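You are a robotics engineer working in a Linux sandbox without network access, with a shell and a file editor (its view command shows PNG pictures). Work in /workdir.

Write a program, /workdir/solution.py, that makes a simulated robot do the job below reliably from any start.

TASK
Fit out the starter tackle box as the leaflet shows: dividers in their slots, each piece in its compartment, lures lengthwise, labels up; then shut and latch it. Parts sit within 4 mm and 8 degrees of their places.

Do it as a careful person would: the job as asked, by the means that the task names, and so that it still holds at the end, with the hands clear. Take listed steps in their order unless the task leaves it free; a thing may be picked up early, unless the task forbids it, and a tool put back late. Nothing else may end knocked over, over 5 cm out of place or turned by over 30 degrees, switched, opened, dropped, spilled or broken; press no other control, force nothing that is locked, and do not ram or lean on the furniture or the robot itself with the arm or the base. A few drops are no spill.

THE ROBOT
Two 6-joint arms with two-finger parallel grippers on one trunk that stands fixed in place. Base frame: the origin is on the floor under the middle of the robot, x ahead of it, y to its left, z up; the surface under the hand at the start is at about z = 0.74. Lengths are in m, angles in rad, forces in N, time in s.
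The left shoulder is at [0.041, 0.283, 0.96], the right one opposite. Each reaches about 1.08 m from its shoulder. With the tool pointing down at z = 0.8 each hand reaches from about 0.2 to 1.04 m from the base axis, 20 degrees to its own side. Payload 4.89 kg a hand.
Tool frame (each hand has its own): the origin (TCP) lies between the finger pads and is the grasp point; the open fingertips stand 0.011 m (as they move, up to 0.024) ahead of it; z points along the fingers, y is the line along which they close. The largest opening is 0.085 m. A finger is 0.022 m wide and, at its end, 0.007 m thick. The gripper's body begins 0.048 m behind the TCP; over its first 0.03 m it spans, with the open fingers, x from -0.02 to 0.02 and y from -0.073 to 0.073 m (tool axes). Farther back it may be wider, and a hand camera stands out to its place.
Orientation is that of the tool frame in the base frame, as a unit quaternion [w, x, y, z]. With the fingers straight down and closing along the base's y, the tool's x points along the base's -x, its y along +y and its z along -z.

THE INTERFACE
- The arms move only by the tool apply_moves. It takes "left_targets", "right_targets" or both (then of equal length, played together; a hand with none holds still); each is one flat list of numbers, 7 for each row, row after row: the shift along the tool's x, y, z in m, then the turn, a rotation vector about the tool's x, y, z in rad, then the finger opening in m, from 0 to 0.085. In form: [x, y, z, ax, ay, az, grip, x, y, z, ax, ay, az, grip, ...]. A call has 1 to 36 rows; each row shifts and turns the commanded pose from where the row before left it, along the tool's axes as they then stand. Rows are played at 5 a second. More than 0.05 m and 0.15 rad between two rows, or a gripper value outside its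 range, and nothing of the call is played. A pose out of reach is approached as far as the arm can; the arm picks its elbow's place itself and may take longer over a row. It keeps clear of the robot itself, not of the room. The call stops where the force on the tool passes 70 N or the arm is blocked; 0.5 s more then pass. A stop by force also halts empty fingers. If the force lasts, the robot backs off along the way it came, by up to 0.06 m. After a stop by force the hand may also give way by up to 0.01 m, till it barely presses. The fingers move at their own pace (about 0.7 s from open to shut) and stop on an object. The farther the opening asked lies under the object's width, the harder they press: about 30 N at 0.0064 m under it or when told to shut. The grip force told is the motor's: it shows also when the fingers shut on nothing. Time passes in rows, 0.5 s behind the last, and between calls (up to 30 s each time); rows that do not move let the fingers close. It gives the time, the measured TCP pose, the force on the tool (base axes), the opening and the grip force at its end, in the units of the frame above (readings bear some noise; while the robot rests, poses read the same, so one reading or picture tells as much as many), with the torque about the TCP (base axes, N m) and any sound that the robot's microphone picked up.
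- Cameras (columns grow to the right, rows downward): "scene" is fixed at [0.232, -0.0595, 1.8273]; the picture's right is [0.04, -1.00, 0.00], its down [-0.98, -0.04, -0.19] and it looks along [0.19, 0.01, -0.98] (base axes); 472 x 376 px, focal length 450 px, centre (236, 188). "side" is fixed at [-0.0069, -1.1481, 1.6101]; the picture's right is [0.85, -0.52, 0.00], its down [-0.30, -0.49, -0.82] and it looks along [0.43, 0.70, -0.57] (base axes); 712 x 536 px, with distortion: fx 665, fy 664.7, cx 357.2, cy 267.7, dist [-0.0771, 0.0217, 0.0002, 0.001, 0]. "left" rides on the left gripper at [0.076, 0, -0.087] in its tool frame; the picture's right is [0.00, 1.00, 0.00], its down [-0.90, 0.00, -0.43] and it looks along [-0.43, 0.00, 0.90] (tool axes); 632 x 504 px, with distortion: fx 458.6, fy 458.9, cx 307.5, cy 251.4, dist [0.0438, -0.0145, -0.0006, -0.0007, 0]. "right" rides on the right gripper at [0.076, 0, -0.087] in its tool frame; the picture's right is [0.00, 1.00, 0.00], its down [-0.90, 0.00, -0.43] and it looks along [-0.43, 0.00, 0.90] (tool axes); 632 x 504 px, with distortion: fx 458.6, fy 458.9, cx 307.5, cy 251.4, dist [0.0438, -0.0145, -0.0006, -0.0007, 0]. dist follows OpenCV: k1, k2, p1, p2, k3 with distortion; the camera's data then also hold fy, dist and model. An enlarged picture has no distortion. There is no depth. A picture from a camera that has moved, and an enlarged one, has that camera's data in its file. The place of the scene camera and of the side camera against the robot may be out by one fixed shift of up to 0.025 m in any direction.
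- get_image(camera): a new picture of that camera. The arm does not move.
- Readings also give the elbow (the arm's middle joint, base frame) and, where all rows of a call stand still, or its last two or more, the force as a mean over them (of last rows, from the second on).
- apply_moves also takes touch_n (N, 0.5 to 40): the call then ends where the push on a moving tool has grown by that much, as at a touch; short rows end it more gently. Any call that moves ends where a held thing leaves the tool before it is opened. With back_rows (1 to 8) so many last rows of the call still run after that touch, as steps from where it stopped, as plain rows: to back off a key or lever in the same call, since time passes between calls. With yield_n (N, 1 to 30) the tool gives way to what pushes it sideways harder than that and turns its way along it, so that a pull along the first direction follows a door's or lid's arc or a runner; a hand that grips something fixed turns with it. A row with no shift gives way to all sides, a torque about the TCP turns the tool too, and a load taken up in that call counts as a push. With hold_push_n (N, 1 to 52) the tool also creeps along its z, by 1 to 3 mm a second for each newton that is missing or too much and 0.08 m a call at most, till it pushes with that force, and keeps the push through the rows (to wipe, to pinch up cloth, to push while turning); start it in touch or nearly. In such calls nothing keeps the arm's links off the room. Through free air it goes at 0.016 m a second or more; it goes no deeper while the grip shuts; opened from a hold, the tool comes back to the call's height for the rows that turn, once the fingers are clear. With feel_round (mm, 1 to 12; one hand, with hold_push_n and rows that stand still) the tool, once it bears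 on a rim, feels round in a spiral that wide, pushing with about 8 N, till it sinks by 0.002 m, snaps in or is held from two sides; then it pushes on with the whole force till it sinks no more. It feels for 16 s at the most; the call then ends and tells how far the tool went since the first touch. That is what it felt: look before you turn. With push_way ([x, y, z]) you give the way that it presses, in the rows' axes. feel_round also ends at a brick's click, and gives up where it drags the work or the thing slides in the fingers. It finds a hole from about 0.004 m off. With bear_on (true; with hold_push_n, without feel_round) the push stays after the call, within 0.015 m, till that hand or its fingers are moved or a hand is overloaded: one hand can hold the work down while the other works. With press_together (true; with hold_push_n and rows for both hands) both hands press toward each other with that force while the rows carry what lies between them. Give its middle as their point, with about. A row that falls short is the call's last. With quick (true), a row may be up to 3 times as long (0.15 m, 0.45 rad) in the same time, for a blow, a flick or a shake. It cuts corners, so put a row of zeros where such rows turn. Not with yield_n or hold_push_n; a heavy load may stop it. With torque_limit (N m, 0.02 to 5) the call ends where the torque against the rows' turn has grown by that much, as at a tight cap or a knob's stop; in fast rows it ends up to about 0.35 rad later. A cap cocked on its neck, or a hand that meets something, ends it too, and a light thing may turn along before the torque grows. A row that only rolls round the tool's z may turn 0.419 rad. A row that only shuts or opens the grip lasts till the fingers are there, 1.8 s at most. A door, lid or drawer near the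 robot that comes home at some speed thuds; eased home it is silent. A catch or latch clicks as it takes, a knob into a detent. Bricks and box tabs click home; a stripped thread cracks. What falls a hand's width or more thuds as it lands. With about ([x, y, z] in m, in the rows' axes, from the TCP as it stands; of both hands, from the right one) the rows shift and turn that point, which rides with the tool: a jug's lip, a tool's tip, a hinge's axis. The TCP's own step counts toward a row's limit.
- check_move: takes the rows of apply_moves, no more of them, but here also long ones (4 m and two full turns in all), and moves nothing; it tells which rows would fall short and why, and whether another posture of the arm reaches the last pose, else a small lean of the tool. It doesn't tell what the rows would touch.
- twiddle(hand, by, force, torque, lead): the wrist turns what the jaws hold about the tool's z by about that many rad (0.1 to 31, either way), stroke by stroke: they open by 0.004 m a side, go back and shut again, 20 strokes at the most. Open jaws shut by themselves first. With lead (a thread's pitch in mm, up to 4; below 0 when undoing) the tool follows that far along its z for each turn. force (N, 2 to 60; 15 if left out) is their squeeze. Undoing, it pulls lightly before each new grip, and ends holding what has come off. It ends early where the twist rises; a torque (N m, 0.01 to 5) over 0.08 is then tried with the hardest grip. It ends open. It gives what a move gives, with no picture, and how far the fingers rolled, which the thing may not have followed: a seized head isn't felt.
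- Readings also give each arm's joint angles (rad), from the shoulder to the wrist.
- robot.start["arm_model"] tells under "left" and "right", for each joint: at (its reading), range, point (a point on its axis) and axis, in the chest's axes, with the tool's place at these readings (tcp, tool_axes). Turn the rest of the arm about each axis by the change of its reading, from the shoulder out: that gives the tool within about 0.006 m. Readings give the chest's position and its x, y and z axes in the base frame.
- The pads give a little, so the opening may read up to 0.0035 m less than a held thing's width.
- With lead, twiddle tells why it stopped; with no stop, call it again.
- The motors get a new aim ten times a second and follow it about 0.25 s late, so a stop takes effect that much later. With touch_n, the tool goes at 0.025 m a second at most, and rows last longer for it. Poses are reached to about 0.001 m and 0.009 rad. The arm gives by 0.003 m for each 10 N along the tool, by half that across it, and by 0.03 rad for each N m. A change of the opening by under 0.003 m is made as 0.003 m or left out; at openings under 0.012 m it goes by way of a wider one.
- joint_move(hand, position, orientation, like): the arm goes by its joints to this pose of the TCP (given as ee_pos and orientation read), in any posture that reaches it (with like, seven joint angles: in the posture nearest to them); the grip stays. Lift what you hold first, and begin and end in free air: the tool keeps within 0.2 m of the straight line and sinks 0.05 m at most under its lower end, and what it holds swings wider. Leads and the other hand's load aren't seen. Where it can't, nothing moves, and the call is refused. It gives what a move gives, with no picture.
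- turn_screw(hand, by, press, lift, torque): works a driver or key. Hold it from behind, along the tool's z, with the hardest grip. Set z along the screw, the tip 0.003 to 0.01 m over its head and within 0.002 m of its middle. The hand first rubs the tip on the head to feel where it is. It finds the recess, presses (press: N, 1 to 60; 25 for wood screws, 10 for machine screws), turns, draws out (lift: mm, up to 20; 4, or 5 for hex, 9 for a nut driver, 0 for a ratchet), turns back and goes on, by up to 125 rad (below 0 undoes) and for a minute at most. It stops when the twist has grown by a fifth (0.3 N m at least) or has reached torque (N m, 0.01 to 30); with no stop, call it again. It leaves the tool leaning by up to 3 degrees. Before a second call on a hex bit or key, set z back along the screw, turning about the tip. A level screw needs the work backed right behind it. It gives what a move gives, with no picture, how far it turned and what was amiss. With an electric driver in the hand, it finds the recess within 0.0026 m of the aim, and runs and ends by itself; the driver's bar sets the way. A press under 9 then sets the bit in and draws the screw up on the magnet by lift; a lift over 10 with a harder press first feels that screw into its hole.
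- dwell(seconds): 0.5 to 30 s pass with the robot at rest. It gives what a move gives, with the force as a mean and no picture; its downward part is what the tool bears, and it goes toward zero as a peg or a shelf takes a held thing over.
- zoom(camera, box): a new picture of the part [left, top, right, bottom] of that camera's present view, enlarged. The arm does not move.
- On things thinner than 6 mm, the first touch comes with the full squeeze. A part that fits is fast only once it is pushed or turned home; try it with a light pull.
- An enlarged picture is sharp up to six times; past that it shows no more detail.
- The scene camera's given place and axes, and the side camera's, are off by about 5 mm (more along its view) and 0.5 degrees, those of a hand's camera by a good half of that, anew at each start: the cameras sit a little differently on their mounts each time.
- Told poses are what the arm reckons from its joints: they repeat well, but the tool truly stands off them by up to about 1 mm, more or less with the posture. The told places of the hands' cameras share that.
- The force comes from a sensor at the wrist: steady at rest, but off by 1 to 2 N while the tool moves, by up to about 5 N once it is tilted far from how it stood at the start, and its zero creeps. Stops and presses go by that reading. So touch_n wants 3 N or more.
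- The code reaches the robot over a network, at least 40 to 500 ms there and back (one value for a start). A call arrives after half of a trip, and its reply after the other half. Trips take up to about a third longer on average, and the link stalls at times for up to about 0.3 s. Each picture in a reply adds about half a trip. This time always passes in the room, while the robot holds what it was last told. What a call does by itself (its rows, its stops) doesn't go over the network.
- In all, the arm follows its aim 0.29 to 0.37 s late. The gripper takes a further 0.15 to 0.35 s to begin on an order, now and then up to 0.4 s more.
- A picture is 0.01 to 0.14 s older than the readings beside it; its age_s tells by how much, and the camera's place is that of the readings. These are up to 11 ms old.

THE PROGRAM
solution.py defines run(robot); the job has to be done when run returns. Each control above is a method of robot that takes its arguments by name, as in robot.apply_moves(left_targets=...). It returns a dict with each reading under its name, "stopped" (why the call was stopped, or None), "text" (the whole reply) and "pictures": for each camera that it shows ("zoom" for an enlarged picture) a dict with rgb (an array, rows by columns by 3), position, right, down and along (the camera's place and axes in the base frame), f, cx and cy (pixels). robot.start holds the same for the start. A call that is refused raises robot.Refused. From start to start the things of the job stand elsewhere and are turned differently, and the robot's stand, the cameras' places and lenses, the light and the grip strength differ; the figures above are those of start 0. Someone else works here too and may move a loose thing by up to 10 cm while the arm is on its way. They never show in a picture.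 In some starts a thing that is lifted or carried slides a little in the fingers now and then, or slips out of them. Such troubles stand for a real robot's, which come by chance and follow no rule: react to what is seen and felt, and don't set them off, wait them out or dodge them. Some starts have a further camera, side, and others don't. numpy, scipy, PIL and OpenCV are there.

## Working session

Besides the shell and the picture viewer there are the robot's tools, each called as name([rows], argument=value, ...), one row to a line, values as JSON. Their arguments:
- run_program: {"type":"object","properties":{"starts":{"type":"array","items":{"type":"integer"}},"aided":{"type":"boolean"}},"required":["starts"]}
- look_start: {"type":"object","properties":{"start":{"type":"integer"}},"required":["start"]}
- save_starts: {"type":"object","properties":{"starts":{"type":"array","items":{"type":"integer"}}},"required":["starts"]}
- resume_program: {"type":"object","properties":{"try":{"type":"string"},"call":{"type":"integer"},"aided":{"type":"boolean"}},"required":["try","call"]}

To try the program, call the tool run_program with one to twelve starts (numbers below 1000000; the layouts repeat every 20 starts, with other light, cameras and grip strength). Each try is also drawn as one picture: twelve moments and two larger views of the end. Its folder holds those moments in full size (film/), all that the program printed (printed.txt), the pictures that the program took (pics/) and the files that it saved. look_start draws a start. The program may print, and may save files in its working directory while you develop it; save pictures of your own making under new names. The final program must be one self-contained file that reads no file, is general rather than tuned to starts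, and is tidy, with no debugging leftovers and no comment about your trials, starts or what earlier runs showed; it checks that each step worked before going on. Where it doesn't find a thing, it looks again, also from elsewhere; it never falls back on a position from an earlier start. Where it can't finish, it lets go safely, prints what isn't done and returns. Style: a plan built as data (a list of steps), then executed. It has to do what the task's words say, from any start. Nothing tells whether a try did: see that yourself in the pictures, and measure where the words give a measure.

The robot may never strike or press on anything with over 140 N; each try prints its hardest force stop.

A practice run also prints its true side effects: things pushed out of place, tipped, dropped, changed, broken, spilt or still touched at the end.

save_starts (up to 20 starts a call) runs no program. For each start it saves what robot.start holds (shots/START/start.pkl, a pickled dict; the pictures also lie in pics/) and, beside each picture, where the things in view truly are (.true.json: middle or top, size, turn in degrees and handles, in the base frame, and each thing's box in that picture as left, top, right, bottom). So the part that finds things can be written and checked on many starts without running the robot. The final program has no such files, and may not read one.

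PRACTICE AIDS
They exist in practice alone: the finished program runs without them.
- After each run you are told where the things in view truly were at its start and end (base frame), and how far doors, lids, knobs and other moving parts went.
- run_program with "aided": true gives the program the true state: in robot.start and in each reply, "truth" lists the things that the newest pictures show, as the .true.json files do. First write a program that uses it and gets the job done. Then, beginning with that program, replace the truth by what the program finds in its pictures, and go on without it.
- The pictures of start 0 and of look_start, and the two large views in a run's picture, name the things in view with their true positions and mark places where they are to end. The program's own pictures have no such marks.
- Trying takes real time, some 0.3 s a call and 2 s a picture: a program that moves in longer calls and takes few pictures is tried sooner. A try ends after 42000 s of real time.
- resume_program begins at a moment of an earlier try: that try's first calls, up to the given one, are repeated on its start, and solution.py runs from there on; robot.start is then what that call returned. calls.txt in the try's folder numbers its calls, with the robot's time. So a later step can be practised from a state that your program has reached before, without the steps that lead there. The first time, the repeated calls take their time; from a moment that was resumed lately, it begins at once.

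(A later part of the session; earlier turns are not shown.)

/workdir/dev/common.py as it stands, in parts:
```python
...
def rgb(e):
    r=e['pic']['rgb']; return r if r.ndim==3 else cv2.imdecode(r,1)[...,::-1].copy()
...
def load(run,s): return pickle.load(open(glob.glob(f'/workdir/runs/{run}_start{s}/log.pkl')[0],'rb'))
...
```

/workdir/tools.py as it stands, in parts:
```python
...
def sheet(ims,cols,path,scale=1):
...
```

```bash
cd /workdir && cat src/30_motion.py src/35_poses.py src/50_plan.py dev/a1.py
```

```text
# ---------------------------------------------------------------- motion

class Arms:
    """Moves the hands through tool poses and keeps track of where they were told to be."""

    def __init__(self, robot):
        self.robot, self.reading = robot, robot.start
        self.aim = {hand: self.measured(hand) for hand in HANDS}
        self.grip = {hand: min(0.085, self.gap(hand)) for hand in HANDS}
        self.load = {hand: np.zeros((0, 4)) for hand in HANDS}

    def measured(self, hand):
        w, x, y, z = self.reading[hand + "_orientation"]
        axes = Rotation.from_quat([x, y, z, w]).as_matrix()
        return unwound(hand, pose_of(self.reading[hand + "_ee_pos"], axes))

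    def gap(self, hand):
        return max(0.0, self.reading[hand + "_finger_gap"])

    def squeeze(self, hand):
        return self.reading[hand + "_finger_force"]

    def force(self, hand):
        return np.array(self.reading[hand + "_wrist_force"])

    def shape(self, hand, poses, opening=None):
        """Room to the arm's limits, and the balls of the links and of the hand with its load."""
        room, _, links = arm_shape(hand, poses)
        opening = max(self.gap(hand), self.grip[hand]) if opening is None else opening
        return room, links, placed(np.r_[hand_shape(opening), self.load[hand]], poses)

    def clearance(self, hand, poses, blocks, opening=None, partner=None):
        """Least distance, for each pose, to the blocks and to the other arm (at `partner`,
        if given); negative where the pose is out of reach."""
        poses = np.atleast_2d(poses)
        other = other_hand(hand)
        room, links, tool = self.shape(hand, poses, opening)
        balls = np.concatenate([links, tool], 1)
        partner = self.aim[other] if partner is None else partner
        others = np.concatenate(self.shape(other, partner[None])[1:], 1)[0]
        gaps = [gap_to_block(balls, block) for block in blocks]
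        gaps.append(gap_between(balls[:, balls[0, :, 3] > 0.006], others[others[:, 3] > 0.006]))
        gaps.append(gap_between(tool[:, :7], links[:, :14]) - 0.01)
        gaps.append(tool[..., 0].min(1) - 0.19)
        return np.where(room > 0, np.min(gaps, axis=0), room - 0.1)

    def play(self, paths, grips=None, rest=0, **options):
        """Plays the hands' poses, a row each, then `rest` still rows. A grip is one opening
        or one for each pose. Tells why it stopped, if it did."""
        count = max(len(path) for path in paths.values()) + rest
        rows = {}
        for hand, path in paths.items():
            track = np.array([self.aim[hand], *path, *[path[-1]] * (count - len(path))])
            axes = tool_axes(track)
            shifts = np.einsum("nji,nj->ni", axes[:-1], np.diff(track[:, :3], axis=0))
            turns = Rotation.from_matrix(axes[:-1].transpose(0, 2, 1) @ axes[1:]).as_rotvec()
            openings = np.atleast_1d((grips or {}).get(hand, self.grip[hand]))
            self.grip[hand] = float(openings[-1])
            rows[hand] = np.c_[shifts, turns, np.pad(openings, (0, count - len(openings)), "edge")]
        for first in range(0, count, 36):
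            targets = {hand + "_targets": rows[hand][first:first + 36].ravel().tolist()
                       for hand in rows}
            self.reading = self.robot.apply_moves(**targets, **options)
            if self.reading["stopped"]:
                break
        for hand, path in paths.items():
            self.settle(hand, path[-1])
        return self.reading["stopped"]

    def settle(self, hand, goal):
        """After a stop, or short of the goal, the aim is where the tool has got to."""
        here = self.measured(hand)
        here[5] = goal[5] + wrap(here[5] - goal[5]) if abs(wrap(here[5] - goal[5])) < 1 else here[5]
        pressing = np.linalg.norm(self.force(hand)) > 4 and not self.reading["stopped"]
        self.aim[hand] = np.array(goal)
        if self.reading["stopped"] or np.linalg.norm((here - goal)[:3]) > (0.015 if pressing else 0.003):
            self.aim[hand][:3] = here[:3]
        if np.linalg.norm((here - goal)[3:]) > (0.1 if pressing else 0.02):
            self.aim[hand][3:] = here[3:]

    def line(self, hand, *goals, step=0.048, swing=0.145, grip=None, rest=0, **options):
        """Straight through the goals. Tells why it stopped, if it did."""
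        path = between([self.aim[hand], *goals], step, swing)
        return self.play({hand: path}, None if grip is None else {hand: grip}, rest, **options)

    def set_grip(self, hand, opening):
        self.line(hand, self.aim[hand], grip=float(np.clip(opening, 0, 0.085)))

    def trim(self, hand, goal):
        """Goes to the goal and makes up for what the arm falls short by; gives that allowance."""
        self.line(hand, goal, step=0.02, rest=2)
        for _ in range(2):
            error = goal - self.measured(hand)
            error[5] = wrap(error[5])
            if np.linalg.norm(error * [1, 1, 1, 0.05, 0.05, 0.05]) > 0.0003:
                self.line(hand, self.aim[hand] + np.clip(error, -0.02, 0.02), rest=2)
        return self.aim[hand] - goal

    def route(self, hand, goal, blocks, opening=None, partner=None):
        """The shortest of some simple ways to the goal that keeps clear of everything."""
        start, goal = self.aim[hand], unwound(hand, goal)
        ends = self.clearance(hand, np.array([start, goal]), blocks, opening, partner)
        if ends[1] < 0:
            return None

        def at(tool, z):
            return np.r_[tool[:2], max(z, tool[2]), tool[3:]]

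        def upright(tool):
            return np.r_[tool[:3], 0, 0, tool[5]]

        ways = [[start, goal]]
        for z in (0.88, 0.93, 0.98, 1.04, 1.10, 1.16):
            a, b = at(start, z), at(goal, z)
            ways += [[start, a, b, goal], [start, a, goal], [start, b, goal]]
            for x, y in product((0.42, 0.58), (-0.1, -0.3)):
                hub = np.r_[x, y * mirror(hand)[1], z, 0, 0]
                ways += [[start, a, np.r_[hub, (a[5] + b[5]) / 2], b, goal],
                         [start, a, np.r_[hub, a[5]], np.r_[hub, b[5]], b, goal]]
            a, b = backed(start, 0.06), backed(goal, 0.06)
            ways.append([start, a, at(upright(a), z), at(upright(b), z), b, goal])
        ways.sort(key=lambda way: len(between(way)))
        for wanted in (0.03, 0.012):
            for way in ways:
                track = between(way, 0.02, 0.1)
                near = np.linalg.norm((track[:, None] - [start, goal]) * [1, 1, 1, 0.1, 0.1, 0.1],
                                      axis=2)
                need = np.minimum(wanted, (ends - 0.002 + 0.15 * near).min(1))
                if (self.clearance(hand, track, blocks, opening, partner) >= need).all():
                    return way
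        return None

    def travel(self, hand, goal, blocks, grip=None, rest=1):
        opening = max(self.gap(hand), grip or 0)
        way = self.route(hand, goal, blocks, opening)
        if way is None:
            raise Trouble(f"no clear way for the {hand} hand")
        stopped = self.line(hand, *way[1:], grip=grip, rest=rest)
        if stopped or np.linalg.norm((self.aim[hand] - way[-1])[:3]) > 0.02:
            raise Trouble(f"the {hand} hand did not get there: {stopped}")


def other_hand(hand):
    return HANDS[hand == "left"]


# ---------------------------------------------------------------- where the hands go

Fork = namedtuple("Fork", "hand side flip low high")
Grasp = namedtuple("Grasp", "hand turn lean place_turn fork lid")

HOVER = 0.07
PARK = {hand: pose(np.array([0.40, -0.47, 1.10]) * mirror(hand), 0) for hand in HANDS}
# Views of the table: x, y for the left hand, y for the right hand, and lean.
SURVEY = ((0.44, 0.36, -0.40, 0.33), (0.60, 0.36, -0.40, 0.15),
          (0.60, 0.12, -0.17, 0.15), (0.44, 0.12, -0.17, 0.33))
SURVEY_HEIGHT = 1.20
# How far the wrist may lean toward the latch and toward the hinge while it guides the lid.
FORK_LEANS = ((-0.78, 0.3), (-0.78, 0.0), (-0.65, 0.0), (-0.65, -0.15), (-0.5, -0.15),
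              (-0.4, -0.3), (-0.2, 0.0), (0.0, 0.0))


def tip_height(part):
    """How far over a part's foot the fingertips hold it. The fingers do not fit
    into a compartment beside a tin, so tins are held by their top."""
    return {"divider": 0.020, "tin": part.height - 0.006, "ball": part.height / 2 - 0.005,
            "lure": 0.003}[part.kind]


def open_width(part):
    return part.width + (0.018 if part.kind == "divider" else 0.016)


def release_width(part):
    """Tins drop straightest from fingers that open wide; beside a lure there is no room."""
    return part.width + {"divider": 0.012, "tin": 0.025, "ball": 0.007, "lure": 0.0022}[part.kind]


def grasp_pose(part, frame, turn_by, lean):
    """The tool pose that holds a part, turned against it by `turn_by` and leaning along its x."""
    height, yaw = max(tip_height(part), 0.002 + 0.011 * abs(lean)), frame.yaw + turn_by
    return backed(pose(frame.world([part.hold, 0, height]), yaw, lean * unit(yaw)), finger_tip(part.width))


def drop_height(part, lean):
    """How far over the box's floor the fingers have to let a part go."""
    return RIM + 0.0015 + 0.011 * abs(lean) - FLOOR - tip_height(part) if part.kind == "tin" else 0.0


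def load_shape(part, turn_by, lean):
    """Balls in the tool frame that cover a held part."""
    radius = part.height / 2 if part.kind != "tin" else 0.012
    reach = np.maximum(np.array([part.length, part.width]) / 2 - 0.7 * radius, 0)
    points = np.array([[x, y, part.height / 2] for x in np.linspace(-1, 1, 7) * reach[0]
                       for y in np.unique(np.linspace(-1, 1, 3) * reach[1])])
    frame = Frame(0, 0, 0)
    tool = grasp_pose(part, frame, turn_by, lean)
    return np.c_[(frame.world(points) - tool[:3]) @ tool_axes(tool), np.full(len(points), radius)]


def part_block(name, frame):
    half = np.array([PARTS[name].length, PARTS[name].width]) / 2
    return upright_block(name, frame, [*-half, 0], [*half, PARTS[name].height])


def fork_track(box, fork, angles):
    """Poses and openings that keep a tab of the lid loosely between the fingers."""
    poses, openings = [], []
    for angle in angles:
        lean = np.clip(angle - np.pi / 2, fork.low, fork.high)
        slant = min(abs(angle - np.pi / 2 - lean), 1.0)
        openings.append(max(0.016, 0.014 * np.tan(slant) + 0.003 / np.cos(slant) + 0.004))
        tab = lid_point(angle, fork.side * TAB_U, TAB_LENGTH - 0.005 / np.cos(slant))
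        tool = pose(box.world(tab), box.yaw + fork.flip * np.pi, lean * unit(box.yaw + np.pi / 2))
        poses.append(backed(tool, finger_tip(openings[-1]) - 0.007))
    poses = np.array(poses)
    poses[:, 5] = unwound(fork.hand, poses[0])[5]
    return poses, np.array(openings)


def flap_track(box, hand, u, quarter):
    """Poses in which the shut fingers roll the latch's flap from open to upright."""
    angles = np.radians(np.arange(10, 91, 5))
    cos, sin = np.cos(angles), np.sin(angles)
    outmost = np.maximum(0.032 * cos + 0.0015 * sin, 0.029 * cos + 0.0075 * sin)
    heights = np.minimum(LATCH_HINGE[1] + 0.032 * sin - 0.0135, 0.034) + finger_tip(0)
    poses = np.array([pose(box.world([u, LATCH_HINGE[0] - out - 0.0125, z]), box.yaw + quarter * np.pi / 2)
                      for out, z in zip(outmost, heights)])
    poses[:, 5] = unwound(hand, poses[0])[5]
    return poses


def backing_pose(box, hand, flip):
    """The open fingers stand behind the box's back wall."""
    point = box.world([0, BOX_HALF[1] + 0.012, 0.022 + finger_tip(0.07)])
    return unwound(hand, pose(point, box.yaw + np.pi / 2 + flip * np.pi))


# ---------------------------------------------------------------- the plan

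def slot(channel, number):
    return SLOTS[number], CHANNELS[channel], np.pi / 2


def compartment(channel, left, right):
    """The middle between two slots; 0 and 5 are the side walls."""
    ends = {0: WALL - BOX_HALF[0] - 0.001, **SLOTS, 5: BOX_HALF[0] - WALL + 0.001}
    return (ends[left] + ends[right]) / 2, CHANNELS[channel], 0.0


PLACES = {
    "divider 1": slot("back", 1), "divider 2": slot("back", 4),
    "divider 3": slot("middle", 1), "divider 4": slot("middle", 3),
    "divider 5": slot("front", 2), "divider 6": slot("front", 4),
    "leader spool": compartment("back", 0, 1), "split shot tin": compartment("back", 4, 5),
    "bead jar": compartment("middle", 0, 1), "hook tin": compartment("front", 4, 5),
    "popper": compartment("back", 1, 4), "green crankbait": compartment("middle", 3, 5),
    "purple crankbait": compartment("front", 0, 2),
    "bobber": compartment("middle", 1, 3), "sinker": compartment("front", 2, 4),
}

PLAN = [("survey",), ("calibrate", "right"), ("calibrate", "left"),
        *[("stow", name) for name in PLACES],
        ("shut_lid",), ("latch",)]


import pickle, traceback
EV=open('events.txt','w')
_print=print
def print(*a): _print(*a,file=EV,flush=True)
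np.set_printoptions(precision=1,suppress=True,linewidth=170)
def named(truth):
    out={}; k=1; c=0
    for t in truth:
        n=t['name']
        if n=='divider': n=f'divider {k}'; k+=1
        elif n=='crankbait': n=('green crankbait','purple crankbait')[c]; c+=1
        elif n.endswith('tackle box'): n='box'
        elif 'sinker' in n: n='sinker'
        out[n]=t
    return out
def tframe(t): return Frame(*t['centre'][:2],np.radians(t['yaw']))
class Dev(Job):
    LOG=[]; tag=''
    def __init__(self,robot):
        super().__init__(robot); am=robot.apply_moves
        class R:
            def __getattr__(s,n): return getattr(robot,n)
            def apply_moves(s,**k):
                r=am(**k)
                if r['stopped'] and 'as was asked' not in r['stopped']: print('  STOP',r['stopped'])
                for l in r['text'].split('\n'):
                    if 'heard' in l: print('  %.0f'%r['time'],l)
                return r
        self.arms.robot=R()
    def picture(self,hand,hide_load=True):
        r=self.robot.get_image(camera=hand); data=r['pictures'][hand]; self.truth=named(r['truth'])
        load=self.arms.load[hand] if hide_load else np.zeros((0,4))
        p=Picture(data,self.arms.measured(hand),self.arms.gap(hand),self.fix[hand],load,self.wood[hand]); self.wood[hand]=p.table
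        d=dict(data); d['rgb']=cv2.imencode('.jpg',data['rgb'][...,::-1],[cv2.IMWRITE_JPEG_QUALITY,95,cv2.IMWRITE_JPEG_SAMPLING_FACTOR,cv2.IMWRITE_JPEG_SAMPLING_FACTOR_444])[1]
        import inspect
        if inspect.stack()[1].function=='run': d['rgb']=None
        self.LOG.append(dict(name=inspect.stack()[1].function,part=self.tag,hand=hand,pic=d,truth=r['truth'],tool=p.tool,gap=self.arms.gap(hand),fix=self.fix[hand],load=self.arms.load[hand],wood=p.table,time=self.arms.reading['time'],lid=self.lid,box=self.box and (*self.box.xy,self.box.yaw)))
        return p
    def log(self,what,hand,name):
        print('  %.0f'%self.arms.reading['time'],what,'gap %.1f sq %.0f'%(self.arms.gap(hand)*1e3,self.arms.squeeze(hand)),self.arms.force(hand))
    def tf(self,name):
        t=self.truth[name]; f=tframe(t)
        return f.shifted(0,0,np.pi/2,RACK_FLOOR) if 'div' in name else f
    def locate(self,hand,name):
        self.picture(hand); f=self.tf(name); old=self.seen[name]; d=np.linalg.norm(f.xy-old.xy)
        if PARTS[name].kind in('tin','ball'): f=Frame(*f.xy,old.yaw)
        if d>.003: print('  MOVED',name,d)
        self.seen[name]=f
        if d>.02:
            self.arms.line(hand,moved(self.arms.aim[hand],[0,0,.06])); raise Trouble('moved')
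    def held(self,hand,name):
        self.picture(hand,False); t=self.truth[name]; tool=self.arms.measured(hand); d=(t['centre']-tool[:3])@tool_axes(tool)*1e3
        print('  held',name,d,'tilt',t['tilt'],'gap %.1f'%(self.arms.gap(hand)*1e3))
        if np.linalg.norm(d)>55:
            self.arms.load[hand]=np.zeros((0,4)); print('LOST',name,t); raise Trouble('lost')
    def shut_view(self,hand):
        yaws=self.box.yaw+np.array([1,0.5,1.5,0,2,3])*np.pi/2
        view=self.first_clear(hand,[looking_at(self.box.world([0,-.03,.04]),.24,yaw,.3) for yaw in yaws])
        if view is not None:
            self.go(hand,view); p=self.picture(hand); B=tframe(self.truth['box']); print('SHUT err',B.local(self.box.origin)[:2]*1e3); self.box=B
            print('END',{n[:4]+n[-1]:(B.local(self.truth[n]['centre'])[:2]*1e3-np.array(self.places[n][:2])*1e3).round().tolist() for n in PARTS if 'div' not in n})
    def check(self,hand,name):
        self.follow_box(self.picture(hand)); t=self.truth[name]; B=tframe(self.truth['box']); u,v,y=self.places[name]
        print('RESULT',name,(B.local(t['centre'])-[u,v,0])*1e3,'yaw %.0f'%np.degrees(wrap(np.radians(t['yaw'])-B.yaw)),'tilt',t['tilt'],'boxerr',B.local(self.box.origin)[:2]*1e3)
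    def choose_grasp(self,name):
        g=super().choose_grasp(name); print(name,g.hand,'lean',g.lean,g.fork and (g.fork[1:],round(np.degrees(g.lid)))); return g
def run(robot):
    job=Dev(robot); job.places=PLACES
    try:
        for step,*args in PLAN:
            job.tag=args[0] if args else step
            for attempt in range(3):
                try:
                    if step=='stow':
                        job.picture('left'); job.seen.update({n:job.tf(n) for n in PARTS if n in job.truth})
                        B=tframe(job.truth['box'])
                        if np.linalg.norm(B.xy-job.box.xy)>.005: print('BOX MOVED',B.xy-job.box.xy); job.box=B
                        if job.truth[args[0]]['tilt']>20: print('SKIP',job.truth[args[0]]); break
                    getattr(job,step)(*args); break
                except Trouble as e:
                    print('TROUBLE',step,args,e); job.lay_lid_back()
                    if any(len(l) for l in job.arms.load.values()): raise
    except Exception: print(traceback.format_exc()); _print('CRASH')
    pickle.dump(job.LOG,open('log.pkl','wb'))
```

```bash
cd /workdir && cat src/40_job.py
```

```text
# ---------------------------------------------------------------- the job

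class Bench:
    """What is known of the table, and the ways of looking at it."""

    def __init__(self, robot):
        self.robot, self.arms = robot, Arms(robot)
        self.fix = {hand: np.zeros(6) for hand in HANDS}
        self.wood = dict.fromkeys(HANDS)
        self.table = self.leaflet = self.box = self.rack = None
        self.lid = LID_OPEN
        self.seen = {}
        self.places = {}

    def blocks(self, *left_out, lid=None):
        """Everything that the arms have to keep clear of."""
        blocks = room_blocks(self.table[0].xy[0] - self.table[1][0])
        blocks += box_blocks(self.box, self.lid if lid is None else lid)
        if self.leaflet:
            blocks += leaflet_blocks(self.leaflet)
        if self.rack:
            blocks.append(upright_block("rack", self.rack, [*-RACK_HALF, 0], [*RACK_HALF, RACK_TOP]))
        blocks += [part_block(name, frame) for name, frame in self.seen.items()
                   if not self.in_box(frame)]
        return [block for block in blocks if block.name not in left_out]

    def in_box(self, frame):
        return bool((abs(self.box.local(frame.origin)[:2]) < BOX_HALF).all())

    def place(self, name):
        u, v, yaw = self.places[name]
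        return self.box.shifted(u, v, yaw, FLOOR)

    def picture(self, hand, hide_load=True):
        data = self.robot.get_image(camera=hand)["pictures"][hand]
        load = self.arms.load[hand] if hide_load else np.zeros((0, 4))
        picture = Picture(data, self.arms.measured(hand), self.arms.gap(hand), self.fix[hand], load,
                          self.wood[hand])
        self.wood[hand] = picture.table
        return picture

    def go(self, hand, goal, *left_out, grip=None, rest=2):
        self.arms.travel(hand, goal, self.blocks(*left_out), grip, rest)

    def park(self, hand):
        if np.linalg.norm((self.arms.aim[hand] - PARK[hand])[:3]) > 0.02:
            self.go(hand, PARK[hand], rest=0)

    def first_clear(self, hand, poses, *left_out):
        """The first of the poses that the hand can get to, if any."""
        blocks = self.blocks(*left_out)
        return next((tool for tool in poses if self.arms.clearance(hand, tool, blocks)[0] > 0.005
                     and self.arms.route(hand, tool, blocks)), None)

    def survey_pictures(self):
        arms, pictures = self.arms, []
        for x, *sides, lean in SURVEY:
            paths = {}
            for hand, y in zip(HANDS, sides):
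                goal = unwound(hand, pose([x, y, SURVEY_HEIGHT], 0, (lean, 0)))
                risen = moved(arms.aim[hand], [0, 0, SURVEY_HEIGHT - arms.aim[hand][2]])
                paths[hand] = between([arms.aim[hand], risen, goal])
            arms.play(paths, rest=1)
            pictures += [self.picture(hand) for hand in HANDS]
        return pictures

    def chart(self, pictures, **extent):
        """A plan of the table top, without what the leaflet and the lid hide."""
        hiding = [block for block in self.blocks() if block.name in ("leaflet", "lid", "latch")]
        for picture, block in product(pictures, hiding):
            picture.cover(block._replace(half=block.half + 0.006))
        chart = Chart(pictures, **extent)
        chart.wanted = (abs(self.table[0].local(chart.points)[..., :2]) < self.table[1] - 0.01).all(-1)
        return chart

    def survey(self):
        pictures = self.survey_pictures()
        chart = Chart(pictures, step=0.004)
        self.table = find_table(chart)
        leaflet, score = find_leaflet(chart)
        self.leaflet = leaflet if score > 0.3 else None
        self.box, score = find_box(chart)
        if score < 0.5:
            raise Trouble("the box is not in sight")
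        self.note(self.chart(pictures))

    def note(self, chart):
        """Notes the parts that the chart shows and that have no known place yet."""
        if self.rack is None:
            rack, score = find_rack(chart)
            if score > 0.2:
                self.rack = rack
                self.seen.update({name: rack.shifted((k - 2.5) * RACK_PITCH, 0, np.pi / 2, RACK_FLOOR)
                                  for k, name in enumerate(DIVIDERS)})
        for name, part in PARTS.items():
            if name not in self.seen and part is not DIVIDER:
                frame, score = find_part(chart, part)
                if score > 0.3:
                    self.seen[name] = frame
            if name in self.seen:
                chart.rule_out(self.seen[name], np.array([part.length, part.width]) / 2 + 0.008)

    def calibrate(self, hand):
        self.park(other_hand(hand))
        views = [pose(self.box.world([*-0.02 * unit(yaw), 0.15]), self.box.yaw + yaw)
                 for yaw in np.arange(4) * np.pi / 2]
        views = sorted((unwound(hand, view) for view in views), key=lambda view: view[5])
        views.insert(2, moved(views[1], spin(views[1][5]) @ [0, 0.05, 0.10]))
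        pictures = []
        for view in views:
            view = self.first_clear(hand, [view, moved(view, [0, 0, 0.04])])
            if view is not None:
                self.go(hand, view, grip=0.085)
                pictures.append(self.picture(hand))
        fix, box, agreeing = calibrate(pictures, self.box)
        if agreeing < 0.7:
            raise Trouble(f"the {hand} camera's views of the box do not agree")
        self.fix[hand], self.box = fix, box

    def follow_box(self, picture):
        """Updates the box's pose from a picture; tells how far off it was."""
        box = fit_box(picture, self.box)
        if box is None:
            return np.inf
        shift = np.linalg.norm(box.xy - self.box.xy) + 0.1 * abs(box.yaw - self.box.yaw)
        self.box = box
        return shift

    def look_at_box(self, hand):
        """Finds the box anew from above."""
        for height in (0.17, 0.30, 0.40):
            yaws = self.arms.aim[hand][5] + np.array([0, 0.8, -0.8, 1.6, -1.6, 3.1])
            view = self.first_clear(hand, [looking_at(self.box.origin, height + 0.09, yaw, 0.3) for yaw in yaws])
            if view is not None:
                self.go(hand, view)
                picture = self.picture(hand)
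                if self.follow_box(picture) < 0.012 and height < 0.2:
                    return picture
        raise Trouble("the box is not in sight")


class Job(Bench):
    """The steps of the job."""

    def __init__(self, robot):
        super().__init__(robot)
        self.fork = None

    # ------------------------------------------------------------ the lid

    def forks(self, hands, angle):
        """The ways of guiding the lid to an angle, best first."""
        blocks, found = self.blocks("lid", "box", "latch"), []
        for rank, (low, high) in enumerate(FORK_LEANS):
            for hand, side, flip in product(hands, (-1, 1), (0, 1)):
                fork = Fork(hand, side, flip, low, high)
                poses, _ = fork_track(self.box, fork, np.linspace(LID_OPEN, angle, 9))
                poses = np.r_[[backed(poses[0], 0.05)], poses, [backed(poses[-1], 0.03)]]
                gap = self.arms.clearance(hand, poses, blocks, 0.03, PARK[other_hand(hand)]).min()
                if gap > 0.003:
                    found.append((min(gap, 0.02) * 50 - 0.4 * rank, fork))
        return [fork for _, fork in sorted(found, key=lambda entry: -entry[0])]

    def take_lid(self, fork):
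        self.park(other_hand(fork.hand))
        self.look_at_box(fork.hand)
        (tool,), (opening,) = fork_track(self.box, fork, [self.lid])
        self.go(fork.hand, backed(tool, 0.045), grip=opening, rest=0)
        tool[5] = self.arms.aim[fork.hand][5]
        self.fork = fork
        if self.arms.line(fork.hand, tool, step=0.005, touch_n=4):
            self.leave_lid()
            raise Trouble("the fingers met the lid")

    def swing_lid(self, angle):
        hand = self.fork.hand
        angles = np.linspace(self.lid, angle, int(abs(angle - self.lid) / 0.07) + 2)[1:]
        angles = np.r_[angles, np.linspace(angles[-1], angle, 2)]
        if angle < 0.1:
            angles = np.r_[angles[angles > 0.2], np.linspace(0.2, angle, 8)]
        poses, openings = fork_track(self.box, self.fork, angles)
        poses[:, 5] = self.arms.aim[hand][5] + wrap(poses[:, 5] - self.arms.aim[hand][5])
        stopped = self.arms.play({hand: poses}, {hand: openings})
        self.lid = angle
        if stopped:
            raise Trouble("the lid did not swing freely")

    def leave_lid(self):
        hand, self.fork = self.fork.hand, None
        self.arms.line(hand, backed(self.arms.aim[hand], 0.045), step=0.012)

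    def lay_lid_back(self):
        if self.fork:
            hand = self.fork.hand
            self.park(other_hand(hand))
            self.swing_lid(LID_OPEN)
            self.leave_lid()
            self.park(hand)

    # ------------------------------------------------------------ picking

    def grasp_gap(self, name, grasp, with_route=False):
        """How clear the hand is on its way down to a part."""
        part, frame, hand = PARTS[name], self.seen[name], grasp.hand
        tool = grasp_pose(part, frame, grasp.turn, grasp.lean)
        poses = np.array([moved(tool, [0, 0, rise]) for rise in (0, 0.035, HOVER)])
        partner = fork_track(self.box, grasp.fork, [grasp.lid])[0][0] if grasp.fork else PARK[other_hand(hand)]
        if with_route and not self.arms.route(hand, poses[-1], self.blocks(lid=grasp.lid), open_width(part), partner):
            return 0.0
        blocks = self.blocks(name, "table", *(("rack",) if part is DIVIDER else ()),
                             *(("box",) if self.in_box(frame) else ()), lid=grasp.lid)
        gap = self.arms.clearance(hand, poses, blocks, open_width(part), partner).min()
        return min(gap, 0.02 * arm_shape(hand, poses)[0].min() / 0.15)

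    def release_gap(self, hand, name, turn_by, lean):
        part = PARTS[name]
        tool = grasp_pose(part, self.place(name), turn_by, lean)
        poses = np.array([moved(tool, [0, 0, rise]) for rise in (max(drop_height(part, lean), 0.016), 0.05, 0.11)])
        gap = self.arms.clearance(hand, poses, self.blocks(name, "table", "box", "latch", lid=LID_OPEN),
                                  release_width(part), PARK[other_hand(hand)]).min()
        return min(gap, 0.02 * arm_shape(hand, poses)[0].min() / 0.15)

    def choose_grasp(self, name):
        """The best way to take a part to its place; the other hand holds the lid away if it must."""
        part, frame = PARTS[name], self.seen[name]
        all_round = np.arange(12) * np.pi / 6
        turns = all_round if part.kind in ("tin", "ball") else (0, np.pi)
        place_turns = {"tin": all_round, "ball": (-np.pi / 2, np.pi / 2)}.get(part.kind, (0, np.pi))
        options = []
        for hand, lean in product(HANDS, (0, 0.2, -0.2, 0.35, -0.35)):
            ends = {turn_by: self.release_gap(hand, name, turn_by, lean) for turn_by in place_turns}
            for turn_by in turns:
                end = turn_by if part.kind == "lure" else max(ends, key=ends.get)
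                if ends[end] > 0.002:
                    merit = min(ends[end], 0.02) - 0.07 * abs(lean) - 0.01 * frame.xy[1] * mirror(hand)[1]
                    options.append((merit, Grasp(hand, turn_by, lean, end, None, LID_OPEN)))
        for angle in (None, *np.radians([60, 45, 30])):
            grasps = options
            if angle:
                forks = {hand: self.forks([other_hand(hand)], angle)[:4] for hand in HANDS}
                grasps = [(merit, grasp._replace(fork=fork, lid=angle))
                          for merit, grasp in options for fork in forks[grasp.hand]]
            rated = [(self.grasp_gap(name, grasp), merit, grasp) for merit, grasp in grasps]
            rated.sort(key=lambda entry: -min(entry[0], 0.02) - entry[1])
            for grasp in [grasp for gap, _, grasp in rated if gap > 0.004][:8]:
                if self.grasp_gap(name, grasp, with_route=True):
                    return grasp
        raise Trouble(f"no hand can take the {name} to its place")

    def locate(self, hand, name):
        """Updates a part's pose from a close picture; tells how far off it was."""
        raise NotImplementedError

    def pick(self, name):
        arms, part = self.arms, PARTS[name]
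        grasp = self.choose_grasp(name)
        hand = grasp.hand
        if grasp.fork:
            self.take_lid(grasp.fork)
            self.swing_lid(grasp.lid)
        else:
            self.park(other_hand(hand))

        def over(rise):
            return unwound(hand, moved(grasp_pose(part, self.seen[name], grasp.turn, grasp.lean), [0, 0, rise]))

        self.go(hand, over(HOVER), grip=open_width(part))
        self.locate(hand, name)
        above = part.height - tip_height(part) + 0.006
        if part is DIVIDER:
            arms.line(hand, moved(over(0.06), spin(over(0)[5]) @ [0.03, 0.03, 0]), rest=2)
            self.locate(hand, name)
            arms.line(hand, over(0.05))
        arms.line(hand, over(above), rest=2)
        self.locate(hand, name)
        allowance = arms.trim(hand, over(above))
        self.log('allow %s' % (allowance * 1e3), hand, name)
        if arms.line(hand, over(0) + allowance, step=0.005, touch_n=4) and arms.aim[hand][2] > over(0.002)[2]:
            arms.line(hand, over(HOVER))
            raise Trouble(f"the fingers met something beside the {name}")
        arms.set_grip(hand, max(0.0, part.width - 0.008))
        self.log('gripped %s' % ((arms.measured(hand) - over(0)) * 1e3), hand, name)
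        arms.line(hand, over(0.025), step=0.008)
        arms.load[hand] = load_shape(part, grasp.turn, grasp.lean)
        arms.line(hand, over(HOVER), step=0.02, rest=1)
        del self.seen[name]
        self.held(hand, name)
        self.lay_lid_back()
        return grasp

    def put(self, name, grasp):
        arms, part, hand = self.arms, PARTS[name], grasp.hand
        drop = drop_height(part, grasp.lean)

        def over(rise, du=0.0, dv=0.0):
            tool = grasp_pose(part, self.place(name), grasp.place_turn, grasp.lean)
            return unwound(hand, moved(tool, self.box.axes @ [du, dv, rise]))

        above = RIM + 0.008 - FLOOR
        self.go(hand, over(above + 0.05))
        self.log('box %.1f' % (1e3 * self.follow_box(self.picture(hand))), hand, name)
        self.held(hand, name)
        arms.line(hand, over(above), step=0.025, rest=2)
        self.log('box %.1f' % (1e3 * self.follow_box(self.picture(hand))), hand, name)
        for du, dv in ((0, 0), (0, 1), (0, -1), (1, 0), (-1, 0), (0, 2), (0, -2)):
            allowance = arms.trim(hand, over(above, du / 1e3, dv / 1e3))
            arms.line(hand, over(drop - 0.0003, du / 1e3, dv / 1e3) + allowance, step=0.004, touch_n=5)
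            short = (arms.measured(hand) - over(drop))[2]
            self.log('down %s %s %s' % ((du, dv), allowance * 1e3, self.box.axes.T @ (arms.measured(hand) - over(drop))[:3] * 1e3), hand, name)
            if short < 0.003:
                break
        arms.set_grip(hand, release_width(part))
        arms.load[hand] = np.zeros((0, 4))
        arms.line(hand, over(above) + allowance, step=0.007)
        arms.line(hand, over(above + 0.05), rest=2, grip=0.07)
        self.seen[name] = self.place(name)
        self.check(hand, name)

    def stow(self, name):
        self.put(name, self.pick(name))

    # ------------------------------------------------------------ shutting

    def shut_lid(self):
        forks = self.forks(HANDS, 0.0)
        if not forks:
            raise Trouble("no hand can guide the lid")
        self.take_lid(forks[0])
        self.swing_lid(1.0)
        self.picture(forks[0].hand)
        self.swing_lid(0.4)
        self.picture(forks[0].hand)
        self.swing_lid(0.01)
        self.picture(forks[0].hand)
        self.leave_lid()
        self.picture(forks[0].hand)
        self.shut_view(forks[0].hand)

    def choose_latching(self):
        blocks, rated = self.blocks("box", "latch", "lid", "table"), []
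        for hand, u, quarter, flip in product(HANDS, (0, -0.015, 0.015), range(4), (0, 1)):
            track, backing = flap_track(self.box, hand, u, quarter), backing_pose(self.box, other_hand(hand), flip)
            pushed = np.r_[track[::4], [moved(track[0], -0.006 * self.box.axes[:, 1])]]
            gap = min(self.arms.clearance(hand, pushed, blocks, 0, backing).min(),
                      self.arms.clearance(other_hand(hand), backing, blocks, 0.07, track[-1]).min())
            rated.append((min(gap, 0.025) - 0.4 * abs(u), gap, hand, track, backing))
        _, gap, hand, track, backing = max(rated, key=lambda entry: entry[0])
        if gap < -0.005:
            raise Trouble("there is no room for both hands at the latch")
        return hand, track, backing

    def latch(self):
        arms, inward = self.arms, self.box.axes[:, 1]
        hand, track, backing = self.choose_latching()
        backer = other_hand(hand)
        self.park(hand)
        self.go(backer, moved(backing, 0.005 * inward + [0, 0, 0.04]), grip=0.07, rest=0)
        arms.line(backer, moved(backing, 0.005 * inward), backing, step=0.005, touch_n=4)
        self.go(hand, moved(track[0], -0.005 * inward + [0, 0, 0.06]), grip=0.0, rest=0)
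        arms.line(hand, moved(track[0], -0.005 * inward), step=0.005, touch_n=4)
        arms.line(hand, moved(track[0], 0.010 * inward), step=0.001, touch_n=3)
        offset = (arms.aim[hand] - track[0])[:3] @ inward
        track[:, :3] += (offset + 0.002) * inward
        arms.line(hand, *track[:14], step=0.004, rest=1)
        arms.line(hand, moved(arms.aim[hand], -0.006 * inward), moved(track[-1], -0.012 * inward))
        arms.line(hand, moved(track[-1], -0.002 * inward), step=0.003, rest=1)
        while "click" not in arms.reading["text"] and -arms.force(hand) @ inward < 55:
            arms.line(hand, moved(arms.aim[hand], 0.002 * inward), rest=1)
        self.log('latch %.1f %s' % (offset * 1e3, "click" in arms.reading["text"]), hand, '')
        arms.line(hand, moved(track[-1], -0.015 * inward), step=0.003)
        arms.line(hand, moved(arms.aim[hand], [0, 0, 0.06]))
        arms.line(backer, moved(backing, 0.005 * inward), moved(backing, 0.005 * inward + [0, 0, 0.06]))
        self.park(backer)
        self.shut_view(hand)
        self.park(hand)
```

```bash
cd /workdir && cat tools.py dev/common.py dev/head.py dev/ev.py dev/t_plan.py dev/t_survey.py dev/t_close.py; ls runs shots | head -70
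```

```text
import pickle, json, numpy as np, cv2
from PIL import Image
def start(i): return pickle.load(open(f'/workdir/shots/{i}/start.pkl','rb'))
def truth(i,c='scene'): return json.load(open(f'/workdir/shots/{i}/pics/000_{c}.true.json'))['things']
def sheet(ims,cols,path,scale=1):
    h=max(i.shape[0] for i in ims); w=max(i.shape[1] for i in ims)
    rows=(len(ims)+cols-1)//cols
    S=np.zeros((rows*h,cols*w,3),np.uint8)
    for k,i in enumerate(ims):
        if i.ndim==2: i=np.dstack([i]*3)
        S[k//cols*h:k//cols*h+i.shape[0],k%cols*w:k%cols*w+i.shape[1]]=i
    if scale!=1: S=cv2.resize(S,None,fx=scale,fy=scale,interpolation=cv2.INTER_CUBIC if scale>1 else cv2.INTER_AREA)
    Image.fromarray(S).save(path)
def loadlog(run):
    import glob
    return pickle.load(open(glob.glob(f'/workdir/runs/{run}*/log.pkl')[0],'rb'))
def pics(run): return [(n,list(r['pictures'].values())[0],r) for n,r in loadlog(run) if r['pictures']]
def Rz(a): return np.array([[np.cos(a),-np.sin(a),0],[np.sin(a),np.cos(a),0],[0,0,1]])
def ray(p,uv):
    if 'dist' in p and p['dist'] is not None:
        K=np.array([[p['f'],0,p['cx']],[0,p.get('fy',p['f']),p['cy']],[0,0,1]])
        x,y=cv2.undistortPoints(np.array([[uv]],float),K,np.array(p['dist']))[0,0]
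    else: x,y=(uv[0]-p['cx'])/p['f'],(uv[1]-p['cy'])/p['f']
    d=p['along']+x*p['right']+y*p['down']; return d/np.linalg.norm(d)
def onz(p,uv,z):
    d=ray(p,uv); return p['position']+d*(z-p['position'][2])/d[2]
def tri(*obs):
    A=np.zeros((3,3));b=np.zeros(3)
    for p,uv in obs:
        d=ray(p,uv); M=np.eye(3)-np.outer(d,d); A+=M; b+=M@p['position']
    return np.linalg.solve(A,b)
def proj(p,P):
    d=np.asarray(P,float)-p['position']; z=d@p['along']; x=d@p['right']/z; y=d@p['down']/z
    if p.get('dist') is not None:
        k1,k2,p1,p2,k3=p['dist']; r=np.minimum(x*x+y*y,1.5); g=1+k1*r+k2*r*r
        x,y=x*g+2*p1*x*y+p2*(r+2*x*x),y*g+p1*(r+2*y*y)+2*p2*x*y
    return np.stack([p['cx']+p['f']*x,p['cy']+p.get('fy',p['f'])*y],-1)
def ortho(p,z,x0=1.3,x1=.1,y0=.8,y1=-.9,res=.004):
    X,Y=np.meshgrid(np.arange(x0,x1,-res),np.arange(y0,y1,-res),indexing='ij')
    uv=proj(p,np.dstack([X,Y,X*0+z])).astype(np.float32)
    return cv2.remap(p['rgb'],uv[...,0],uv[...,1],cv2.INTER_LINEAR)
import glob
def logs(pat):
    return {int(f.split('start')[1].split('/')[0]):pickle.load(open(f,'rb')) for f in sorted(glob.glob(f'/workdir/runs/{pat}_start*/log.pkl'))}
def src(*names):
    fs=sorted(glob.glob('/workdir/src/*.py'))
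    return ''.join(open(f).read() for f in fs if not names or any(f.split('/')[-1].startswith(n) for n in names))
import sys,time; sys.path.insert(0,'/workdir')
import tools; exec(tools.src())
np.set_printoptions(precision=2,suppress=True,linewidth=170)
def named(truth):
    out={}; k=0; c=0
    for t in truth:
        n=t['name']
        if n=='divider': n=f'divider {k}'; k+=1
        elif n=='crankbait': n=('green crankbait','purple crankbait')[c]; c+=1
        elif 'box' in n: n='box'
        elif 'sinker' in n: n='sinker'
        out[n]=t
    return out
def tframe(t): return Frame(*t['centre'][:2],np.radians(t['yaw']))
def surveys():
    for run in ('008','012'):
        for s,L in tools.logs(run).items():
            yield s,[Picture(e['pic'],e['tool'],e['gap']) for e in L if e['name']=='survey'],named(L[0]['truth'])
def named(truth):
    out={}; k=1; c=0
    for t in truth:
        n=t['name']
        if n=='divider': n=f'divider {k}'; k+=1
        elif n=='crankbait': n=('green crankbait','purple crankbait')[c]; c+=1
        elif n.endswith('tackle box'): n='box'
        elif 'sinker' in n: n='sinker'
        out[n]=t
    return out
def rgb(e):
    r=e['pic']['rgb']; return r if r.ndim==3 else cv2.imdecode(r,1)[...,::-1].copy()
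def mkpic(e,hide=True):
    d=dict(e['pic']); d['rgb']=rgb(e); return Picture(d,e['tool'],e['gap'],e['fix'],e['load'] if hide else np.zeros((0,4)),e['wood'])
import glob,pickle
def load(run,s): return pickle.load(open(glob.glob(f'/workdir/runs/{run}_start{s}/log.pkl')[0],'rb'))
def starts(run): return sorted(int(f.split('start')[1].split('/')[0]) for f in glob.glob(f'/workdir/runs/{run}_start*/log.pkl'))
def named(truth):
    out={}; k=1; c=0
    for t in truth:
        n=t['name']
        if n=='divider': n=f'divider {k}'; k+=1
        elif n=='crankbait': n=('green crankbait','purple crankbait')[c]; c+=1
        elif n.endswith('tackle box'): n='box'
        elif 'sinker' in n: n='sinker'
        out[n]=t
    return out
def tframe(t): return Frame(*t['centre'][:2],np.radians(t['yaw']))
import sys,glob,re,numpy as np
for f in sorted(glob.glob(f'/workdir/runs/{sys.argv[1]}_start*/events.txt')):
    print('==',f.split('/')[-2]); ref={}
    for l in open(f):
        l=l.rstrip()
        if l.startswith('  held'):
            m=re.match(r'  held (.*) \[(.*)\] tilt (\S+) gap (\S+)',l); n=m[1]; d=np.array(m[2].split(),float)
            if n in ref and (np.abs(d-ref[n][0]).max()>1.9 or abs(float(m[3])-ref[n][1])>2): print('  SLID',n,ref[n],'->',d,m[3],m[4])
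            elif n not in ref and float(m[3])>2: print('  first',l)
            ref[n]=(d,float(m[3]))
        elif re.search('TROUBLE|MOVED|LOST|SKIP|STOP|heard|Error|SHUT|latch',l) and 'popper' not in l: print(l[:170])
        elif ' down ' in l and '(0, 0)' not in l: print(l[:110])
exec(open('/workdir/dev/common.py').read())
import pickle
rooms=pickle.load(open('/workdir/dev/rooms.pkl','rb'))
class R: start=tools.start(0)
for s in rooms:
    T=named(tools.truth(s)); j=Job(R); j.places=PLACES; j.arms.aim=dict(PARK); e,l=rooms[s]
    j.table=(Frame(e+.345,0,0),np.array([.345,.6])); j.leaflet=Frame(*l); j.box=tframe(T['box'])
    for n in PARTS:
        j.seen[n]=tframe(T[n]).shifted(0,0,np.pi/2,RACK_FLOOR) if 'div' in n else tframe(T[n])
    t=time.time(); print(s,end=': ')
    for n in PLACES:
        try:
            g=j.choose_grasp(n); print(g.hand[0]+('%+.2f'%g.lean if g.lean else '')+('F%.0f'%np.degrees(g.lid) if g.fork else ''),end=' ')
        except Trouble: print('XXX',end=' ')
        j.seen[n]=j.place(n)
    print(j.forks(HANDS,0)[0][:],end=' '); j.lid=0
    try: print(j.choose_latching()[0],end=' ')
    except Trouble: print('XXX')
    print('%.0fs'%(time.time()-t))
exec(open('/workdir/dev/common.py').read())
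import pickle
out={}
for s,P,T in surveys():
    t=time.time(); chart=Chart(P,step=.004)
    table,half=find_table(chart)
    leaf,ls=find_leaflet(chart); box,bs=find_box(chart); B=tframe(T['box'])
    for p in P:
        for b in leaflet_blocks(leaf)+box_blocks(box,LID_OPEN)[1:]: p.cover(b._replace(half=b.half+.006))
    chart=Chart(P); chart.wanted=(abs(table.local(chart.points)[...,:2])<half-.01).all(-1)
    rack,rs=find_rack(chart); R=np.mean([T[f'divider {k}']['centre'][:2] for k in range(1,7)],0)
    print(s,'edge %.3f'%(table.xy[0]-half[0]),'leaf',leaf.xy,'%.2f %.2f'%(leaf.yaw,ls),'box %.0f %.1f %.2f'%(np.linalg.norm(box.xy-B.xy)*1e3,np.degrees(wrap(box.yaw-B.yaw)),bs),'rack %.0f %.0f %.2f'%(np.linalg.norm(rack.xy-R)*1e3,np.degrees(rack.yaw)-T['divider 1']['yaw'],rs),end=' | ')
    for n,part in list(PARTS.items())[:9]:
        f,sc=find_part(chart,part); e=np.linalg.norm(f.xy-T[n]['centre'][:2])*1e3
        u,v,_=B.local(tframe(T[n]).origin)
        print('%s%.0f:%.2f'%('L' if abs(u)<.13 and 0<v<.26 else '',e,sc),end=' ')
        if sc>.3: chart.rule_out(f,[part.length/2+.01,part.width/2+.01])
    print('%.1fs'%(time.time()-t))
    out[s%20]=(table.xy[0]-half[0],(*leaf.xy,leaf.yaw))
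pickle.dump(out,open('/workdir/dev/rooms.pkl','wb'))
exec(open('/workdir/dev/common.py').read())
import collections
np.set_printoptions(precision=1)
D=pickle.load(open('/workdir/dev/close.pkl','rb')); C=collections.defaultdict(list); rng=np.random.default_rng(1); cnt=collections.Counter()
def tf(t,n,inbox):
    f=tframe(t); return Frame(*f.xy,f.yaw+np.pi/2*('div' in n),FLOOR if inbox else RACK_FLOOR*('div' in n))
t0=time.time()
for e in D:
    n=e['part']
    if e['name']=='survey_pictures' or n not in PARTS: continue
    if len(sys.argv)>1 and sys.argv[1] not in n+PARTS[n].kind: continue
    T=named(e['truth']); t=T[n]; part=PARTS[n]; k=cnt[e['start'],n,e['name']]; cnt[e['start'],n,e['name']]+=1
    if t['tilt']>3 or ('div' in n and (k>2 or n[-1] in '246')): continue
    p=mkpic(e); f=tf(t,n,e['name']=='check'); R=.012
    if not p.sample(f.origin[None])[1][0] and e['name']=='locate' and np.linalg.norm(f.xy-e['tool'][:2])>.05: continue
    g=f.shifted(*rng.uniform(-.008,.008,2),rng.uniform(-.1,.1))
    if part.kind=='lure' and rng.random()<.5: g=reversed_lure(g)
    r,sc=fit_upright([p],part,g,R); d=(r.origin-f.origin)@spin(f.yaw if part.kind in('lure','divider') else e['tool'][5])*1e3
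    neg=fit_upright([p],part,Frame(*(f.xy+.05*unit(e['tool'][5])*(1.3 if 'div' in n else 1)),f.yaw+(.7 if part.kind=='lure' else 0),f.level),R)
    C[n[:7],e['name'],min(k,2) if 'div' in n else ''].append([d[0],d[1],np.degrees(wrap(r.yaw-f.yaw)) if part.kind in('lure','divider') else 0,sc*10,colour_share(p,part,r)*10,neg[1]*10,colour_share(p,part,neg[0])*10])
for k in sorted(C):
    a=np.array(C[k]); print('%-26s'%(k,),len(a),'mean',a[:,:3].mean(0),'sd',a[:,:3].std(0),'max',abs(a[:,:3]).max(0),'score min',a[:,3:5].min(0),'neg max',a[:,5:].max(0))
print(time.time()-t0)
runs:
002_start5
003_start0
004_start0
005_start0
006_start0
007_start0
008_start21
008_start22
008_start23
008_start24
009_start1
010_start1
011_start1
012_start40
012_start41
012_start42
012_start43
012_start44
012_start45
012_start46
012_start47
012_start48
012_start49
013_start1
014_start1
015_start61
016_start0
017_start0
018_start0
019_start0
020_start100
020_start102
020_start103
020_start104
020_start105
020_start106
020_start107
020_start108
020_start109
020_start110
020_start111
020_start112
021_start0

shots:
0
1
10
11
12
13
14
15
16
17
18
19
2
3
4
5
6
7
8
9
```

View /workdir/start0/pics/000_side.png

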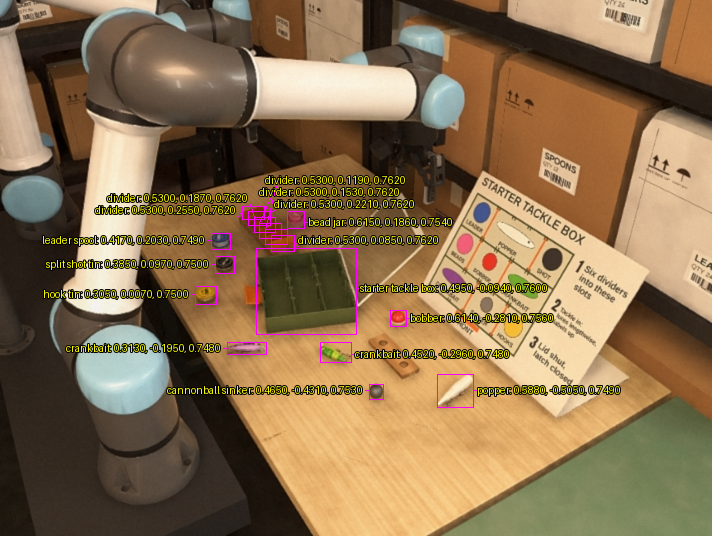

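```bash
cd /workdir && ls runs/020_start100 runs/020_start100/film | head -40; cat > v/s.py <<'E'
exec(open('/workdir/dev/common.py').read())
ims=[]
for s in (100,103,109):
    L=load('020',s)
    ims+=[rgb(e) for e in L if e['name'] in('shut_lid','shut_view')][-6:]
tools.sheet(ims,6,'/workdir/v/a.png',.5)
E
python v/s.py; df -h /workdir | tail -1
```

```text
runs/020_start100:
calls.txt
events.txt
film
film.png
log.pkl
pics
printed.txt
solution.py

runs/020_start100/film:
00_0s.png
01_53s.png
02_83s.png
03_119s.png
04_148s.png
05_209s.png
06_261s.png
07_365s.png
08_456s.png
09_629s.png
10_738s.png
11_856s.png
/dev/vda        252G  3.0G   79G   4% /
```

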